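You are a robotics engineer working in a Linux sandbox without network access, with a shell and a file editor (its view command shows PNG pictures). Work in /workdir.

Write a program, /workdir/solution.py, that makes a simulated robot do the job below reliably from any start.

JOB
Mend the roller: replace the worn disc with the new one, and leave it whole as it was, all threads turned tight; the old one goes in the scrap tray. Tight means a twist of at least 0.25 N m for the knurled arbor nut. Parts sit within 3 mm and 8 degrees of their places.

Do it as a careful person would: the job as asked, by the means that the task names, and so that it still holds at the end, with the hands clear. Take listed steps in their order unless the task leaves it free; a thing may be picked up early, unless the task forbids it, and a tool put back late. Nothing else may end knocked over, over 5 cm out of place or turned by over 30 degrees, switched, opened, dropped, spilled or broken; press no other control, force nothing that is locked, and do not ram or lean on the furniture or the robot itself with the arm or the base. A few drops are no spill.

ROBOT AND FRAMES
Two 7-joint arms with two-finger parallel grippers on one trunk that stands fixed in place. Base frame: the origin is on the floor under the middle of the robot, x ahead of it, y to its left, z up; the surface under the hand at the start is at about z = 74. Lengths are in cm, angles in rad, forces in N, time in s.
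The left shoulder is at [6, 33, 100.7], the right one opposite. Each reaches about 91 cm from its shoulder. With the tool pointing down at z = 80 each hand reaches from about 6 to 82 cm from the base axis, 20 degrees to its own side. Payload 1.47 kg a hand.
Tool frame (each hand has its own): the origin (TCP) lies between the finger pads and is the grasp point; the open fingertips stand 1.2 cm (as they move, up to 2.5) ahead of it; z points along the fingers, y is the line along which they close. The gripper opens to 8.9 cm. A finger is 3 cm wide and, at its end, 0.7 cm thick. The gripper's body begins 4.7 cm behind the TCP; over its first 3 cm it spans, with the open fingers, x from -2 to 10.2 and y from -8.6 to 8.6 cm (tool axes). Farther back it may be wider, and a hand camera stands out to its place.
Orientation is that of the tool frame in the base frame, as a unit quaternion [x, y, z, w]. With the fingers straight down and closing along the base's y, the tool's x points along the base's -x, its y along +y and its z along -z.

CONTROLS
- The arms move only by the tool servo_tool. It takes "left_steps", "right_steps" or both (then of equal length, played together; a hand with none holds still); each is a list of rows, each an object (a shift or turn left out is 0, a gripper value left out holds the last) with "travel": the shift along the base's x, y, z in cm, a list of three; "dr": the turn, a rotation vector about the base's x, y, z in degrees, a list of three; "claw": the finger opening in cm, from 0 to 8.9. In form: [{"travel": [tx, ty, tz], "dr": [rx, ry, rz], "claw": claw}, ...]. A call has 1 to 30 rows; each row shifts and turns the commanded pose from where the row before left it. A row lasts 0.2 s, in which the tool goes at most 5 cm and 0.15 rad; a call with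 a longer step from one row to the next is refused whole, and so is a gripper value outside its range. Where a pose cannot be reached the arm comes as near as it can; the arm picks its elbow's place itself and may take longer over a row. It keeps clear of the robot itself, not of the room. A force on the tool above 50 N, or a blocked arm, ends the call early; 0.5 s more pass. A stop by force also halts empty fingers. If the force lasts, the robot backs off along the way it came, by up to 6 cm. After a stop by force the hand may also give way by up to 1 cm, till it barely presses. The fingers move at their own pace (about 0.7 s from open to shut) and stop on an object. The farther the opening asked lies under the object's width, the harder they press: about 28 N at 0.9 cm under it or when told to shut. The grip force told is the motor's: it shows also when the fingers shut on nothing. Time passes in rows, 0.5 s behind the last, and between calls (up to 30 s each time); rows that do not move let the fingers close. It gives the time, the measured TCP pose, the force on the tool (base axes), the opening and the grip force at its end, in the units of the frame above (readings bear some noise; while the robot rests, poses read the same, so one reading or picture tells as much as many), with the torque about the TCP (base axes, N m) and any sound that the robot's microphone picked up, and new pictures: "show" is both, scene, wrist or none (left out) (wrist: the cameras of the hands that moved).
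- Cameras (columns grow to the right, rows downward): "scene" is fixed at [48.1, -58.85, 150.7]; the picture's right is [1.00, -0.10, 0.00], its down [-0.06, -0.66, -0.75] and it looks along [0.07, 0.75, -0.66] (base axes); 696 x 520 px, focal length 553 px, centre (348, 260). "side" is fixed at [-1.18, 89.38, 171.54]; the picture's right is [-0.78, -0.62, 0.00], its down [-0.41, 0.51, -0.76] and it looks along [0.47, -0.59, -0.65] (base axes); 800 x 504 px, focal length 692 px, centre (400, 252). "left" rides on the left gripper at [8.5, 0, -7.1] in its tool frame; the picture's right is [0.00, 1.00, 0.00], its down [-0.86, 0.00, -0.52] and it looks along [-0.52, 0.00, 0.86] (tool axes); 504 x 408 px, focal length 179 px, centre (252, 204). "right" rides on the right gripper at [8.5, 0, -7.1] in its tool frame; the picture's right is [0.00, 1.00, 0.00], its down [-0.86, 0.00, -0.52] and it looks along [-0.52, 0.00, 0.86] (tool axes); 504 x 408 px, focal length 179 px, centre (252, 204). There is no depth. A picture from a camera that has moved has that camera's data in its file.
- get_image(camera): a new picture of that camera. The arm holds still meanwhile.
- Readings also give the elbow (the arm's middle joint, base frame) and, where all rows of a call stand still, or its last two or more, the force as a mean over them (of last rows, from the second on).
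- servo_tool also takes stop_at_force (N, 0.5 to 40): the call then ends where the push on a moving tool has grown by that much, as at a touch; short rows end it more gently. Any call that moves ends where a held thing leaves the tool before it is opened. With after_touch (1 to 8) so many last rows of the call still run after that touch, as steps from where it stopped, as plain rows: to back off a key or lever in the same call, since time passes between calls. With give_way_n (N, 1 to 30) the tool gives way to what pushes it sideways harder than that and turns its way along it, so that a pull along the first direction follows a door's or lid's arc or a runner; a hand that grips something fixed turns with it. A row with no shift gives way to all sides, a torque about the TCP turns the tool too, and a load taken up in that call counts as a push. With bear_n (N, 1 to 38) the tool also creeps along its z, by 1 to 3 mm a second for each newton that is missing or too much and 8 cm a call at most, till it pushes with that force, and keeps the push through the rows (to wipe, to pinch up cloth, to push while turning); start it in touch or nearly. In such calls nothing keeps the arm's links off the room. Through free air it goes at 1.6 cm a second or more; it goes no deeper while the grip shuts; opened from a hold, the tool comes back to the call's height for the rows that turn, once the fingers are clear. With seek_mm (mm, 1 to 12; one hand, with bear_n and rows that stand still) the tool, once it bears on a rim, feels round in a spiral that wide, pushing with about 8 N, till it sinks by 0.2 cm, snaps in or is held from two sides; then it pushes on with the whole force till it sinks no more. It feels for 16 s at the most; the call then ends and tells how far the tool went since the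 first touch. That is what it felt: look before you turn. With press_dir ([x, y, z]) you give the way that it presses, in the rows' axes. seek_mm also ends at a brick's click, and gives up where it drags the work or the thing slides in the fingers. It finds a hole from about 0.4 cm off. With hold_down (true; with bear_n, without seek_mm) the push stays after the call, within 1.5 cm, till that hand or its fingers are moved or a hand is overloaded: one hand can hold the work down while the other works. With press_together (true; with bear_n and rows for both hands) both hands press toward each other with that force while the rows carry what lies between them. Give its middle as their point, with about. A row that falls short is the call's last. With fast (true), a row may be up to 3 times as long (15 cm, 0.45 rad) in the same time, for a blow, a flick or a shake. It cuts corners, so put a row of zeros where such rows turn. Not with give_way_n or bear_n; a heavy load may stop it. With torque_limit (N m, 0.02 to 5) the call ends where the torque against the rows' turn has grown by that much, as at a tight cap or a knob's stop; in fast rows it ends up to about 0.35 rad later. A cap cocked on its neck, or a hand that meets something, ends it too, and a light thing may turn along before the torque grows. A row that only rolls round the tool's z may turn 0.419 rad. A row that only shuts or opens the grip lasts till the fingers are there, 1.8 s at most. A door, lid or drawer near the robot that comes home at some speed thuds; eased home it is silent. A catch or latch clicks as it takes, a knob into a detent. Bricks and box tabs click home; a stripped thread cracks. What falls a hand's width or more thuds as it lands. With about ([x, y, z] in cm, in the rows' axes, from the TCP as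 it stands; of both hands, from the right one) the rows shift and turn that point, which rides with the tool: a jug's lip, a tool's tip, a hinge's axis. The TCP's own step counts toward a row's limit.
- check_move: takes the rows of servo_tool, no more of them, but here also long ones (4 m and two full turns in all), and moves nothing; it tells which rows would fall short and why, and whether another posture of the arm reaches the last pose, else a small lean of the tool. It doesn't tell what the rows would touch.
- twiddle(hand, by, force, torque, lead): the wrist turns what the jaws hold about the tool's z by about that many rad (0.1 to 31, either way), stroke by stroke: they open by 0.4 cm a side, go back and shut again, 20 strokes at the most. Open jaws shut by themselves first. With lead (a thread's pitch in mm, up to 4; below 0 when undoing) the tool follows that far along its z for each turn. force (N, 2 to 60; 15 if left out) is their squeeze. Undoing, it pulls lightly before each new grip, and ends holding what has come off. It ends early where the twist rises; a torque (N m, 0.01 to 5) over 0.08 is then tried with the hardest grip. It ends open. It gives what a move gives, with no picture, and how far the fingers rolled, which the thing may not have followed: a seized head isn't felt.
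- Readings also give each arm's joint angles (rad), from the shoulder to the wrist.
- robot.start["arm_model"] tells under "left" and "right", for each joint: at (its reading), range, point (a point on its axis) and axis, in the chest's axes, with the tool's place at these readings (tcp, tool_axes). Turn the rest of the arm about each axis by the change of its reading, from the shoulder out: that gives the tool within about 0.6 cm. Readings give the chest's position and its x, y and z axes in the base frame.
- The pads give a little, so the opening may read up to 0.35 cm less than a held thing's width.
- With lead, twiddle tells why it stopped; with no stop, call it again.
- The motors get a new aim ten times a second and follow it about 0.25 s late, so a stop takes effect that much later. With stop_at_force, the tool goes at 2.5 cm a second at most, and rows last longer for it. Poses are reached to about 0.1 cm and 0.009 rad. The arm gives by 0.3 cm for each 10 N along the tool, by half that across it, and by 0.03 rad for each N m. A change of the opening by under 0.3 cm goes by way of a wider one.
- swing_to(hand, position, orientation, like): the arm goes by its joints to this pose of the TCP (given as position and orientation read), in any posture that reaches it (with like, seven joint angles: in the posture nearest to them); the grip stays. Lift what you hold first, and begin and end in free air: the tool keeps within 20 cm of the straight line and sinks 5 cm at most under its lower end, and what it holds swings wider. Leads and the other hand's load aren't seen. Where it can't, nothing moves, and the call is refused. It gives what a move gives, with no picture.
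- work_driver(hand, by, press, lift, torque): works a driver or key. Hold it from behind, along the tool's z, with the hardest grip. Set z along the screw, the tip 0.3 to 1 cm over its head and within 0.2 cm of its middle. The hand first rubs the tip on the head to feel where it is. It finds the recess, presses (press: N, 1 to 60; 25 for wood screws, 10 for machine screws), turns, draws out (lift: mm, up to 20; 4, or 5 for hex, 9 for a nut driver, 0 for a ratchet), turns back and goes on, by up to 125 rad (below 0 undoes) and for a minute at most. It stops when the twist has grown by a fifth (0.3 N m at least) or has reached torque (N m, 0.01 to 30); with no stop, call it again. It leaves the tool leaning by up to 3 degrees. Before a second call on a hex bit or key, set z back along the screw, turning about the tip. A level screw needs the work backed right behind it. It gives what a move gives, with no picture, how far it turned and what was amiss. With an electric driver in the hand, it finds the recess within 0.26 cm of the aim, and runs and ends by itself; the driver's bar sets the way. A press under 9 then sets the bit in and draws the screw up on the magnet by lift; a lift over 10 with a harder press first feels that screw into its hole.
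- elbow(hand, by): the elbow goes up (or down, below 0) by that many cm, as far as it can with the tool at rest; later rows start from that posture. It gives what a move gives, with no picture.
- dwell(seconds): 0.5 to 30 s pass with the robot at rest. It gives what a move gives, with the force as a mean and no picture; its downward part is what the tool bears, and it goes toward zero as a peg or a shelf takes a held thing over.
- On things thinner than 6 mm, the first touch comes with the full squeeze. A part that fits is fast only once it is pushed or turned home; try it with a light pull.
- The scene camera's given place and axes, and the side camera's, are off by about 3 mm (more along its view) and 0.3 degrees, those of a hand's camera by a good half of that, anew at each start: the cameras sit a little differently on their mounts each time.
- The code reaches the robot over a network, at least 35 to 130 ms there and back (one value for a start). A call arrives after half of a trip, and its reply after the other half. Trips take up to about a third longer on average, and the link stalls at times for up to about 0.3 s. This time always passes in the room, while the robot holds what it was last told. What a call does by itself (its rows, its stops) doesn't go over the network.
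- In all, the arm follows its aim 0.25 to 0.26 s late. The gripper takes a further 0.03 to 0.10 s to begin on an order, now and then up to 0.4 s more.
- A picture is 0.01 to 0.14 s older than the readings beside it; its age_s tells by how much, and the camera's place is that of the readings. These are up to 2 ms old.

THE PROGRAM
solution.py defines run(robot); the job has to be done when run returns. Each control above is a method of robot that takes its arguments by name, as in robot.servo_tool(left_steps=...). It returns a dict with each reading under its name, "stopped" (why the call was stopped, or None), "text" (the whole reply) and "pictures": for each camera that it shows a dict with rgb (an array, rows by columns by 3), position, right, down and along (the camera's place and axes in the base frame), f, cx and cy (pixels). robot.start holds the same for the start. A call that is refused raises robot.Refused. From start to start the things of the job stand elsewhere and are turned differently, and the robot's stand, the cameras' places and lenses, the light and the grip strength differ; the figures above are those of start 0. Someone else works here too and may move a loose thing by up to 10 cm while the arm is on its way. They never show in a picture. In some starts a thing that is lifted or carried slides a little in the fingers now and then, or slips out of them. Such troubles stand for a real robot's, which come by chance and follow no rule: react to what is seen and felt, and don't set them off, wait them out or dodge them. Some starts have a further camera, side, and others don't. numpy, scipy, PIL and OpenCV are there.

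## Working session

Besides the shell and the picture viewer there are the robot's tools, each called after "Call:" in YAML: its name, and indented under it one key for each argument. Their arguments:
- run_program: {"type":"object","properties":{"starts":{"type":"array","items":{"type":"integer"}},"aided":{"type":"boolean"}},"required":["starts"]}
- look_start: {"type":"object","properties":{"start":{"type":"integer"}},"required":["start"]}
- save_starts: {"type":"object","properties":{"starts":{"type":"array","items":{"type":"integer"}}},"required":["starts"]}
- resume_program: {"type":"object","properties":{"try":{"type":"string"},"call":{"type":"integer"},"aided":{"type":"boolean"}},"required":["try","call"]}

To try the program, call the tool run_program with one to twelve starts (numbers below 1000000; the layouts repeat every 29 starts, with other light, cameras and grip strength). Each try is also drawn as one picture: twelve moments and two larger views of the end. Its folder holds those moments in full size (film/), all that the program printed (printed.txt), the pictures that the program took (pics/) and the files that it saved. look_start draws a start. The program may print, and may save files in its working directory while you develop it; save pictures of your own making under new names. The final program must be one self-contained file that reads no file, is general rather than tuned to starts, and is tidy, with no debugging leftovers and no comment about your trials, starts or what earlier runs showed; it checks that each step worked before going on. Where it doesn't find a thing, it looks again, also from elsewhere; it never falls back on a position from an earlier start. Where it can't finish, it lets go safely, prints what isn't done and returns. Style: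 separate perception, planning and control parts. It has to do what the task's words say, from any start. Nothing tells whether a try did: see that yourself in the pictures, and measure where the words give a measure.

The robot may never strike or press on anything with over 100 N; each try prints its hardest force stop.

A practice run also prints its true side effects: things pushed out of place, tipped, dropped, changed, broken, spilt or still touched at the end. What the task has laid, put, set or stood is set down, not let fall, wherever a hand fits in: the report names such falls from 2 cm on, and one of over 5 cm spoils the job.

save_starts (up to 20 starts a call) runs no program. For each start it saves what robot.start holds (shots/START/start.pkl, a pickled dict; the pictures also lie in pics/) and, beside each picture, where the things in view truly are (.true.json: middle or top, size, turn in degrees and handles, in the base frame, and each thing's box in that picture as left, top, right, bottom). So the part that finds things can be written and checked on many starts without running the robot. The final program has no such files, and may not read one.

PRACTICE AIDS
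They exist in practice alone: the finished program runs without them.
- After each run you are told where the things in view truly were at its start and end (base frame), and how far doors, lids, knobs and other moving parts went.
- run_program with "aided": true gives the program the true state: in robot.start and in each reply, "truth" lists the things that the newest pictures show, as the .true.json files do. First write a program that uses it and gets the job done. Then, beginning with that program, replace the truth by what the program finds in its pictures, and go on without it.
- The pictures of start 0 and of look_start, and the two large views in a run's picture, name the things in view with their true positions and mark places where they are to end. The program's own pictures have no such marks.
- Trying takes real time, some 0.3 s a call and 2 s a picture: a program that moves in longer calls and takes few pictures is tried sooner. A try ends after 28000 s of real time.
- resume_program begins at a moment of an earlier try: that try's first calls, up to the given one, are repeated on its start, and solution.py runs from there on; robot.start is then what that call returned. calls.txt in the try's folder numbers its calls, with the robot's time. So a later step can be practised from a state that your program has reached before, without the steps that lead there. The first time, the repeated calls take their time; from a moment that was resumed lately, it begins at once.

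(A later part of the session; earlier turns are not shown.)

```bash
cd /workdir; cat src/e_job.py; cat dev/tail.py; cat build.sh
```

```text
# --------------------------------------------------------------------------------- the job

TIGHT = 0.5             # N m, twice what is asked
FEELER_GAP = 2.8        # the fingertips pass the hexagon and land on a part's face


class Job:
    def __init__(self, robot):
        self.rig = Rig(robot)
        self.arms = {side: Arm(self.rig, side) for side in SHOULDERS}
        self.layout = self.worker = None
        self.attempt = 0
        self.undone = ["the worn disc is not in the tray", "the new disc is not fitted"]

    def run(self):
        views = self.persist(self.survey)
        self.persist(self.measure_arbor, views)
        spare, = self.layout.parts
        self.undone.append("the roller is not whole and tight")
        waiting, worn = self.take_apart()
        self.persist(self.scrap, worn)
        self.undone.pop(0)
        spare.seat = worn.seat
        worn.seat = None
        self.persist(self.put_on, spare)
        self.undone.pop(0)
        for part in reversed(waiting):
            self.persist(self.put_on, part)
        self.undone.pop(0)

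    def persist(self, step, *arguments):
        """Runs a step, which goes on from wherever things are, again after each mishap."""
        for self.attempt in range(8):
            try:
                return step(*arguments)
            except Mishap as mishap:
                print(f"Trying again: {mishap}.")
        raise Failure(f"the step '{step.__name__.replace('_', ' ')}' failed again and again")

    def leave(self):
        """Sets down what a hand still holds and takes both hands clear."""
        for arm in self.arms.values():
            if arm.load:
                self.persist(self.set_aside, arm.load)
        for arm in self.arms.values():
            self.persist(self.rest, arm)

    # Moving about

    def rise(self, arm):
        if self.layout and arm.pose.p[2] < self.layout.travel_height - 0.3:
            arm.move(within_reach(arm.side, arm.pose.at_height(self.layout.travel_height)))

    def rest(self, arm):
        if length(arm.pose.p - rest_pose(arm.side).p) > 2.0:
            self.rise(arm)
            arm.move(rest_pose(arm.side))

    def travel(self, arm, goal, opening=None):
        """Up, across over the stud's height, and gently down to the goal."""
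        for other in self.arms.values():
            if other is not arm:
                self.rest(other)
        self.rise(arm)
        arm.move(within_reach(arm.side, goal.at_height(self.layout.travel_height)), opening)
        if goal.p[2] < self.layout.travel_height - 0.1:
            arm.lower_to(within_reach(arm.side, goal))

    def go_to_arbor(self, z, opening):
        """Brings the empty working hand onto the arbor's axis, at this height."""
        arm, goal = self.worker, self.layout.arbor_hand(z)
        if length(arm.pose.p[:2] - goal.p[:2]) > 0.5:
            self.travel(arm, goal.at_height(self.layout.travel_height), opening)
        if z > arm.pose.p[2]:
            arm.rise(z - arm.pose.p[2])
        if abs(wrap(goal.turn - arm.pose.turn)) > 0.1:
            arm.move(goal.at_height(arm.pose.p[2]))
        if abs(arm.gap - opening) > 0.3:
            arm.set_fingers(opening)
        arm.lower_to(goal)

    # Finding things

    def survey(self):
        """Finds the roller, the new disc and the tray, with more views if need be; returns the views."""
        pictures = self.rig.robot.start["pictures"]
        views = self.rig.fixed_views(pictures) + [arm.view(pictures[side]) for side, arm in self.arms.items()]
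        grid, vantages = BenchMap(BENCH_Z), survey_poses()
        while True:
            roller, tray = find_roller(grid, views), find_tray(grid, views)
            spare = None if roller is None else find_spare(grid, views, roller)
            if spare is not None and tray is not None:
                break
            side, pose = next(vantages, (None, None))
            if side is None:
                raise Failure("the roller, the new disc and the tray are not all to be seen")
            for arm in self.arms.values():
                self.rest(arm)
            self.arms[side].move(pose)
            views += [self.arms[side].look()] + self.rig.fixed_views()
        spare = Part(DISC, Pose.level([*spare, BENCH_Z + DISC.height]), ON_BENCH)
        self.layout = Layout(np.array([*roller, BENCH_Z + ARBOR_HEIGHT]), tray, [spare], grid)
        self.worker = self.arms[self.layout.nearest_side(roller)]
        return views

    def measure_arbor(self, views):
        """Feels the nut's height, then views the nut from all round to learn its place and the camera's."""
        arm, layout = self.worker, self.layout
        self.travel(arm, layout.arbor_hand(layout.travel_height, (0.0, 1.4, -1.4)[self.attempt % 3]), OPEN)
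        seen = find_part(arm.look(), NUT, Pose.level(layout.arbor), 4.5, height_sd=0.6)
        if seen is None:
            raise Mishap("the nut is not to be seen")
        layout.arbor = seen.pose.p
        top = self.feel_top(layout.arbor[2] + 0.5, 2.0)
        if top is None:
            raise Mishap("the nut is not to be felt")
        layout.arbor = np.append(layout.arbor[:2], top)
        self.go_to_arbor(top + 3.0, OPEN)
        around, found = [], None
        for offset in (-0.8, -2.2, 0.8, 2.2, 1.5, 0.0, -1.5):
            arm.move(layout.arbor_hand(top + 1.9, offset))
            around.append(arm.look())
            found = calibrate(around, layout.arbor)
            if found:
                break
        if not found:
            raise Mishap("the views of the nut do not agree")
        arm.eye, layout.arbor = found
        layout.note_axis(Pose.level(layout.arbor))
        layout.grid = BenchMap(layout.bench)
        layout.tray = layout.tray.at_height(layout.bench + TRAY_FLOOR)
        spare, = layout.parts
        spare.pose = spare.pose.at_height(layout.bench + DISC.height)
        known = [(layout.arbor[:2], PLATE_RADIUS + 2), (spare.pose.p[:2], DISC.extent + 2), (layout.tray.p[:2], 14.0)]
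        layout.open_map = open_bench(layout.grid, views + around, known)

    def feel_top(self, expected, beyond):
        """The height of the uppermost face on the arbor, by touch; None if it is lower than `beyond` allows."""
        arm, reach = self.worker, finger_reach(FEELER_GAP)
        start = max(expected + reach + 0.8, min(arm.pose.p[2], self.layout.travel_height))
        if length(arm.pose.p[:2] - self.layout.arbor[:2]) > 0.5:
            start = self.layout.travel_height
        self.go_to_arbor(start, FEELER_GAP)
        if not arm.feel_down(self.layout.arbor_hand(expected + reach), beyond):
            return None
        top = arm.pose.p[2] - reach
        arm.rise(0.6)
        return top

    def sight(self, view, part, reach):
        """Looks for a part that lies on the bench or in the tray, and notes its pose; tells whether it is seen."""
        layout = self.layout
        others = [other.pose.p[:2] for other in layout.parts if other is not part and other.where == ON_BENCH]

        def allowed(pose):
            return np.all(length(np.array(others + [layout.arbor[:2]]) - pose.p[:2]) > 3.5)

        for floor in (layout.bench, layout.tray.p[2]):
            plane = Pose.level([*part.pose.p[:2], floor + part.kind.height])
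            seen = find_part(view, part.kind, plane, reach, allowed=allowed)
            if seen and (floor > layout.bench) == (np.abs(layout.tray.inverse().apply(seen.pose.p)[:2]).max() < 7.0):
                part.pose, part.where = seen.pose, ON_BENCH
                return True
        return False

    def search(self, part):
        """Finds a lost part again, on the arbor by touch or on the bench by sight."""
        for arm in self.arms.values():
            self.rise(arm)
        over_arbor = length(part.pose.p[:2] - self.layout.arbor[:2]) < 1.0
        if over_arbor and self.felt_on_arbor(part):
            return
        for side, pose in self.layout.search_poses(part):
            self.travel(self.arms[side], pose, OPEN)
            if self.sight(self.arms[side].look(), part, 35.0):
                return
        if over_arbor or not self.felt_on_arbor(part):
            raise Failure(f"the {part.kind.name} is nowhere to be seen")

    def felt_on_arbor(self, part):
        top = None if part.seat is None else self.feel_top(part.seat, 0.55)
        if top is not None:
            part.pose, part.where = Pose.level([*self.layout.arbor[:2], top]), ON_ARBOR
        return top is not None

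    # Taking apart

    def take_apart(self):
        """Clears the arbor down to the worn disc; returns the parts that wait on the bench, and that disc."""
        waiting, top = [], self.layout.arbor[2]
        for kind in (NUT, FLANGE, DISC, SPACER, DISC):
            part = Part(kind, Pose.level([*self.layout.arbor[:2], top]), ON_ARBOR, seat=top)
            self.layout.parts.append(part)
            if kind is DISC and self.persist(self.is_worn, part):
                part.kind = WORN
                return waiting, part
            self.persist(self.set_aside, part)
            waiting.append(part)
            top -= kind.height
        raise Failure("no worn disc is within reach of the fingers")

    def is_worn(self, part):
        self.go_to_arbor(part.seat + 4.5, 2 * part.kind.radius + 1.4)
        return has_red_hub(self.worker.look(), part.pose)

    def set_aside(self, part):
        if part.where == LOST:
            self.search(part)
        if part.where == ON_ARBOR:
            self.take_off(part)
        for arm in self.arms.values():
            if arm.load is part:
                self.put_down(arm, self.layout.free_spot([arm.side], part), self.layout.bench)

    def grip_on_arbor(self, part):
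        height = grip_height(part.kind, part.pose.p[2])
        self.go_to_arbor(height, 2 * part.kind.radius + 1.4)
        self.worker.settle(self.layout.arbor_hand(height))
        self.worker.take(part, part.pose)

    def take_off(self, part):
        """Draws the uppermost part off the arbor, and learns from it how the arbor stands."""
        arm, layout, kind = self.worker, self.layout, part.kind
        if kind is NUT:
            self.unscrew(part)
        else:
            self.grip_on_arbor(part)
        gripped, nominal = arm.pose, arm.grip
        if not arm.slide(layout.arbor[2] + 0.4 + kind.height - (gripped @ nominal).p[2]):
            arm.slide(gripped.p[2] - arm.pose.p[2])
            arm.release(LOST)
            raise Mishap(f"the {kind.name} sticks on the arbor")
        view = arm.look()
        firm = find_part(view, kind, view.tool @ nominal, 0.6, coloured=False)
        if firm and length(firm.pose.p - (view.tool @ nominal).p) < 0.2:
            arm.grip = view.tool.inverse() @ firm.pose
        held = find_held(view, kind, arm.grip)
        if held is None:
            return
        if kind.hexagonal and (view.tool @ held).tilt < 0.05:
            layout.hexagon_turns.append((gripped @ held).turn)
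            if length(held.p - nominal.p) < 0.2:
                layout.note_axis(gripped @ held)
        arm.grip = held

    def unscrew(self, nut):
        """Turns the nut out till a light pull lifts it; ends holding it."""
        arm = self.worker
        for _ in range(6):
            turns_left = (nut.seat + THREAD_START + 0.15 - nut.pose.p[2]) * 10 / PITCH_MM
            if turns_left < 1.8:
                self.grip_on_arbor(nut)
                if arm.approach(arm.pose.shifted(0.6 * UP), step=0.1, guard=5.0):
                    return
                arm.release(ON_ARBOR)
            self.go_to_arbor(grip_height(NUT, nut.pose.p[2] + 0.2), 2 * NUT.radius + 1.4)
            arm.twiddle(-float(np.clip(2 * np.pi * turns_left, 4.0, 31.0)), torque=1.5)
            self.open_on_stud()
            self.feel_nut(nut)
        raise Failure("the nut does not come off")

    def open_on_stud(self):
        """If twiddling ended with the nut in the fingers, sets it back on the stud."""
        arm = self.worker
        if arm.gap < 2 * NUT.radius + 0.3:
            arm.feel_down(arm.pose, 1.0)
            arm.set_fingers(2 * NUT.radius + 1.4)

    def feel_nut(self, nut):
        tips = self.worker.pose.p[2] - finger_reach(2 * NUT.radius)
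        top = self.feel_top(tips + NUT.grip_depth, 1.3)
        if top is None:
            nut.where = LOST
            raise Mishap("the nut is not on the stud")
        nut.pose = nut.pose.at_height(top)

    # On the bench

    def pick(self, arm, part):
        """Takes a part from the bench, and looks at it again at each stage of the way down."""
        kind, layout = part.kind, self.layout
        opening = 2 * kind.radius + 2.0

        def grip_position():
            return np.append(part.pose.p[:2], grip_height(kind, part.pose.p[2]))

        hand = layout.bench_hand(arm.side, grip_position(), opening, part, self.attempt)
        self.travel(arm, hand.at_height(layout.bench + HOVER), opening)
        for above, tolerance in ((kind.grip_depth + 1.0, 2.0), (0.0, 0.8), (None, 0.5)):
            expected, view = part.pose.p, arm.look()
            if not (self.sight(view, part, 2.5) or self.sight(view, part, 13.0)):
                part.where = LOST
                raise Mishap(f"the {kind.name} is not where it was")
            if length(part.pose.p - expected) > tolerance:
                raise Mishap(f"the {kind.name} has been moved")
            hand = Pose(hand.R, grip_position())
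            if above is not None:
                arm.lower_to(hand.shifted(above * UP))
        arm.settle(hand)
        arm.take(part, part.pose)
        view = arm.look()
        seen = find_part(view, kind, Pose.level(part.pose.p), 1.0, coloured=False)
        if seen:
            arm.grip = view.tool.inverse() @ seen.pose

    def put_down(self, arm, xy, floor):
        """Sets the held part on a level floor, and lets go only once that bears it."""
        part, layout = arm.load, self.layout
        top = floor + part.kind.height
        hand = layout.bench_hand(arm.side, [*xy, grip_height(part.kind, top)], 2 * part.kind.radius + 1.4, part)
        hand = Pose.level([*xy, top], (hand @ arm.grip).turn) @ arm.grip.inverse()
        if length(arm.pose.p[:2] - xy) > 1.0 or arm.pose.p[2] > layout.bench + HOVER + 0.5:
            self.travel(arm, hand.at_height(layout.bench + HOVER))
        else:
            arm.move(hand.at_height(arm.pose.p[2]))
        if not arm.feel_down(hand, 1.0):
            raise Mishap(f"nothing bears the {part.kind.name}")
        if arm.pose.p[2] > hand.p[2] + 0.85:
            layout.blocked.append(xy)
            raise Mishap(f"something is in the way under the {part.kind.name}")
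        arm.release(ON_BENCH)
        part.pose = Pose.level([*part.pose.p[:2], top], part.pose.turn)
        arm.rise(part.kind.grip_depth + 0.7)

    def fetch(self, arm, part):
        """Brings a loose part into this hand, by way of the other hand and the bench if need be."""
        other, = [other for other in self.arms.values() if other is not arm]
        if part.where == ON_BENCH and not self.layout.reaches(arm.side, part.pose.p):
            if not self.layout.reaches(other.side, part.pose.p):
                raise Failure(f"the {part.kind.name} lies out of reach")
            self.pick(other, part)
        if other.load is part:
            self.put_down(other, self.layout.free_spot(SHOULDERS, part), self.layout.bench)
        if arm.load is not part:
            self.pick(arm, part)

    def look_at_tray(self, arm):
        view = replace(arm.look(), load_radius=arm.load.kind.extent + 0.4 if arm.load else 0.0)
        grid = self.layout.grid
        tray = find_tray(grid, [view]) or find_tray(grid, [view] + self.rig.fixed_views())
        if tray is None:
            raise Mishap("the tray is not to be seen")
        self.layout.tray = tray
        return view

    def scrap(self, worn):
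        layout = self.layout
        if worn.where == LOST:
            self.search(worn)
        if worn.where == ON_ARBOR:
            self.take_off(worn)
        if worn.where == ON_BENCH and layout.in_tray(worn):
            return
        arm = self.worker
        if layout.tray_spot(arm.side) is None:
            arm = self.arms[layout.nearest_side(layout.tray.p)]
        self.fetch(arm, worn)
        for height in (HOVER + 7.0, HOVER):
            over = layout.bench_hand(arm.side, layout.tray.at_height(layout.bench + HOVER).p, 5.4, worn)
            over = within_reach(arm.side, over.at_height(layout.bench + height))
            if length(arm.pose.p[:2] - over.p[:2]) < 3.0 and arm.pose.p[2] < layout.travel_height - 2.0:
                arm.lower_to(Pose(arm.pose.R, over.p))
            else:
                self.travel(arm, over)
            self.look_at_tray(arm)
        spot = layout.tray_spot(arm.side)
        if spot is None:
            raise Mishap("the tray is out of this hand's reach")
        self.put_down(arm, spot, layout.tray.p[2])
        arm.move(within_reach(arm.side, arm.pose.at_height(layout.bench + HOVER + 3.0)), OPEN)
        if not self.sight(self.look_at_tray(arm), worn, 4.0):
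            worn.where = LOST
        if worn.where == LOST or not layout.in_tray(worn):
            raise Mishap("the worn disc is not seen in the tray")

    # Putting together

    def put_on(self, part):
        if part.where == LOST:
            self.search(part)
        if part.where == ON_ARBOR and not self.is_seated(part):
            self.take_off(part)
        if self.worker.load is part:
            self.set_aside(part)
        if part.where != ON_ARBOR:
            self.fetch(self.worker, part)
            self.thread_on(part)
        if not self.is_seated(part):
            raise Mishap(f"the {part.kind.name} is not down on its seat")
        if part.kind is NUT:
            self.tighten(part)

    @staticmethod
    def is_seated(part):
        return part.pose.p[2] < part.seat + (THREAD_START + 0.4 if part.kind is NUT else 0.25)

    def thread_on(self, part):
        """Leads the held part over the stud and down the arbor, lets go, and feels how high it stands."""
        arm, layout, kind = self.worker, self.layout, part.kind
        mouth = layout.arbor[2] + kind.height - (STUD_LENGTH if kind.hexagonal else 0.0)
        rest = part.seat + (0.0 if kind.hexagonal else THREAD_START)
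        over_stud = layout.arbor[2] + kind.height + 0.5
        shift = np.zeros(2)
        self.travel(arm, layout.threading_hand(kind, arm.grip, over_stud + 2.0, shift, 0.0))
        for twist in (0.0, 0.0, 0.035, -0.035):
            held = find_held(arm.look(), kind, arm.grip)
            if held is None or (arm.pose @ held).tilt > 0.2 or held.p[2] > finger_reach(arm.gap) - 0.3:
                raise Mishap(f"the {kind.name} does not sit well in the fingers")
            arm.grip = held

            def hand(top):
                return layout.threading_hand(kind, held, top, shift, twist)

            arm.lower_to(hand(over_stud))
            entered = (arm.approach(hand(min(mouth + 1.0, over_stud - 0.1)), step=0.2, guard=4.0)
                       and arm.approach(hand(mouth + 0.25), step=0.1, guard=4.0)
                       and arm.approach(hand(max(mouth - 1.1, rest + 0.25)), step=0.07, guard=5.0))
            side_load = arm.felt_force()[:2]
            if entered and arm.slide(rest + 0.5 - max((arm.pose @ held).p[2], rest + 0.5)) or \
                    (arm.pose @ held).p[2] < min(rest + 0.8, mouth - 0.5):
                break
            if length(side_load) > 1.0:
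                shift = shift + 0.07 * side_load / length(side_load)
            arm.slide(over_stud - (arm.pose @ held).p[2])
        else:
            raise Mishap(f"the {kind.name} does not go onto the arbor")
        arm.approach(arm.pose.shifted((rest - 0.5 - (arm.pose @ held).p[2]) * UP), step=0.1, guard=6.0)
        arm.release(LOST)
        top = self.feel_top(max(part.pose.p[2], rest), max(part.pose.p[2] - rest, 0.0) + 0.55)
        if top is None:
            raise Mishap(f"the {kind.name} is not felt on the arbor")
        part.pose, part.where = Pose.level([*layout.arbor[:2], top]), ON_ARBOR

    def tighten(self, nut):
        arm = self.worker
        for _ in range(7):
            self.go_to_arbor(grip_height(NUT, nut.pose.p[2] + 0.2), 2 * NUT.radius + 1.4)
            tight = arm.twiddle(31.0, torque=TIGHT)
            self.feel_nut(nut)
            if tight and nut.pose.p[2] < nut.seat + 0.15:
                return
            if tight:
                self.take_off(nut)
                raise Mishap("the nut bound before it was down")
        raise Failure("the nut does not get tight")


def run(robot):
    job = Job(robot)
    try:
        job.run()
    except Failure as failure:
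        print(f"Stopped: {failure}. Not done: {'; '.join(job.undone)}.")
    try:
        job.leave()
    except Failure as failure:
        print(f"The hands could not be cleared: {failure}.")
    if not job.undone:
        print("The roller is mended and tight, and the worn disc is in the tray.")


# ---- dev hooks
import pickle as _pk, builtins as _b, traceback as _tb, time as _time
_LOG=open('log.txt','a')
def _log(*a):
    _b.print(*a,file=_LOG); _LOG.flush()
def print(*a):
    _b.print(*a); _log('PRINT',*a)
_np=lambda v,n=2:np.round(np.asarray(v,float),n).tolist()
_S={'n':0,'pic':0,'truth':[],'job':None}
class _Proxy:
    def __init__(s,r): s.r=r; s.start=r.start; s.Refused=r.Refused
    def __getattr__(s,name):
        f=getattr(s.r,name)
        def call(**k):
            _S['n']+=1
            try: r=f(**k)
            except Exception as e:
                _log('#%d'%_S['n'],name,'EXC',repr(e)[:300]); raise
            if 'truth' in r: _S['truth']=r['truth']
            if name=='get_image':
                _S['pic']=_S['n']
                j=_S['job']; cam=k['camera']; p=dict(r['pictures'][cam])
                p['rgb']=cv2.imencode('.png',np.asarray(p['rgb']))[1]
                d={'picture':p,'cam':cam,'truth':r.get('truth'),'balance':j.rig.balances[cam]}
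                if cam in j.arms:
                    a=j.arms[cam]; d.update(tool=(a.pose.R,a.pose.p),eye=(a.eye.R,a.eye.p),gap=a.gap,load=a.load and a.load.kind.name)
                _pk.dump(d,open('p%03d.pkl'%_S['n'],'wb'))
                _log('#%d'%_S['n'],'image',cam)
                return r
            if name=='dwell': h=_S.get('h','left')
            else: h=k.get('hand') or ('left' if 'left_steps' in k else 'right'); _S['h']=h
            rows=k.get(h+'_steps',[])
            what=name if not rows else '%dr %s%s'%(len(rows),_np(np.sum([q.get('travel',[0,0,0]) for q in rows],0)),' claw %.1f'%rows[0]['claw'] if 'claw' in rows[0] else '')
            if name=='twiddle': what+=' %.1f'%k['by']
            R=Rotation.from_quat(r[h+'_orientation']).as_matrix()
            ex=[x for x in r['text'].split('\n') if x and not x.startswith(('t:','left_','right_','chest','left joints allow','right joints allow','stopped in','stopped:','truth'))]
            _log('#%d t%.0f %s %s g%s -> p%s h%.1f lean%s F%s gap%.2f q7 %.1f %s %s'%(_S['n'],r['t'],h[0],what,k.get('stop_at_force','-'),r[h+'_position'],np.degrees(np.arctan2(R[1,0],R[0,0])),_np(np.degrees(R[:2,2]),1),r[h+'_force'],r[h+'_finger_gap'],r[h+'_joint angles'][6],('STOP '+r['stopped'][:75]) if r['stopped'] else '',' | '.join(ex)[:200]))
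            return r
        return call
_NAMES={'nut':'knurled arbor nut','flange':'roller flange'}
def _true(kind,p):
    o=[t for t in (_S['truth'] or []) if t['name']==_NAMES.get(kind.name,kind.name) and 'centre' in t]
    if not o: return ''
    t=min(o,key=lambda t:length(np.array(t['centre'])+[0,0,kind.height/2]-p))
    return ' TRUE %s yaw %.0f tilt %s'%(_np(np.array(t['centre'])+[0,0,kind.height/2]),np.degrees(wrap(np.radians(t['yaw']+90),SIXTH)),t['tilt'])
def _pose(q): return '%s turn %.1f tilt %s'%(_np(q.p),np.degrees(wrap(q.turn,SIXTH)),_np(np.degrees(q.R[:2,2]),1))
_fp=find_part
def find_part(view,kind,plane,reach,*a,**k):
    s=_fp(view,kind,plane,reach,*a,**k)
    _log('     find',kind.name,'r%.1f'%reach,a,{q:v for q,v in k.items() if q!='allowed'},'->',(_pose(s.pose)+' sup %.2f'%s.support) if s else 'NONE',_true(kind,(s.pose if s else plane).p))
    return s
_fh=find_held
def find_held(view,kind,grip):
    g=_fh(view,kind,grip)
    _log('     held',_np(grip.p),'->',g and (_np(g.p),_pose(view.tool@g)))
    return g
_ft=find_tray
def find_tray(grid,views):
    t=_ft(grid,views); _log('     tray',len(views),t and (_np(t.p),round(np.degrees(t.turn))),[(q['top'],q['yaw']%90) for q in (_S['truth'] or []) if q['name']=='scrap']); return t
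def _wrap(cls,name):
    f=getattr(cls,name)
    def g(self,*a,**k):
        _log('>>',name,*[getattr(getattr(x,'kind',None),'name',None) or getattr(x,'side',None) or (_np(x) if isinstance(x,(float,np.ndarray)) else '') for x in a])
        r=f(self,*a,**k)
        if name=='feel_top': _log('     top',r and round(r,2))
        if name in('take_off','measure_arbor','survey'): _log('     arbor',_np(self.layout.arbor,3),_np(self.layout.axis_places,3),_np(np.degrees(wrap(np.array(self.layout.hexagon_turns),SIXTH)),1),'eye',_np(self.worker.eye.p,3))
        return r
    g.__name__=name
    setattr(cls,name,g)
for _n in 'survey measure_arbor feel_top search take_off unscrew pick put_down scrap put_on thread_on tighten leave'.split(): _wrap(Job,_n)
_init=Job.__init__
def _i(self,robot): _S['job']=self; _init(self,robot)
Job.__init__=_i
_run=run
def run(robot):
    t0=_time.time(); _S['truth']=robot.start.get('truth')
    try: _run(_Proxy(robot))
    except Exception:
        _log(_tb.format_exc()); raise
    finally: _log('real s',round(_time.time()-t0))
#!/bin/bash
# build.sh [dev]
cd /workdir
cat src/a_head.py <(echo) src/b_perception.py <(echo) src/c_planning.py <(echo) src/d_control.py <(echo) src/e_job.py | python3 -c "
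import sys,re
s=sys.stdin.read()
s=re.sub(r'\n{3,}','\n\n\n',s)
sys.stdout.write(s)" > clean.py
if [ "$1" = dev ]; then cat clean.py dev/tail.py > solution.py; else cp clean.py solution.py; fi
python3 -c "import ast;ast.parse(open('solution.py').read())" && wc -l solution.py
```

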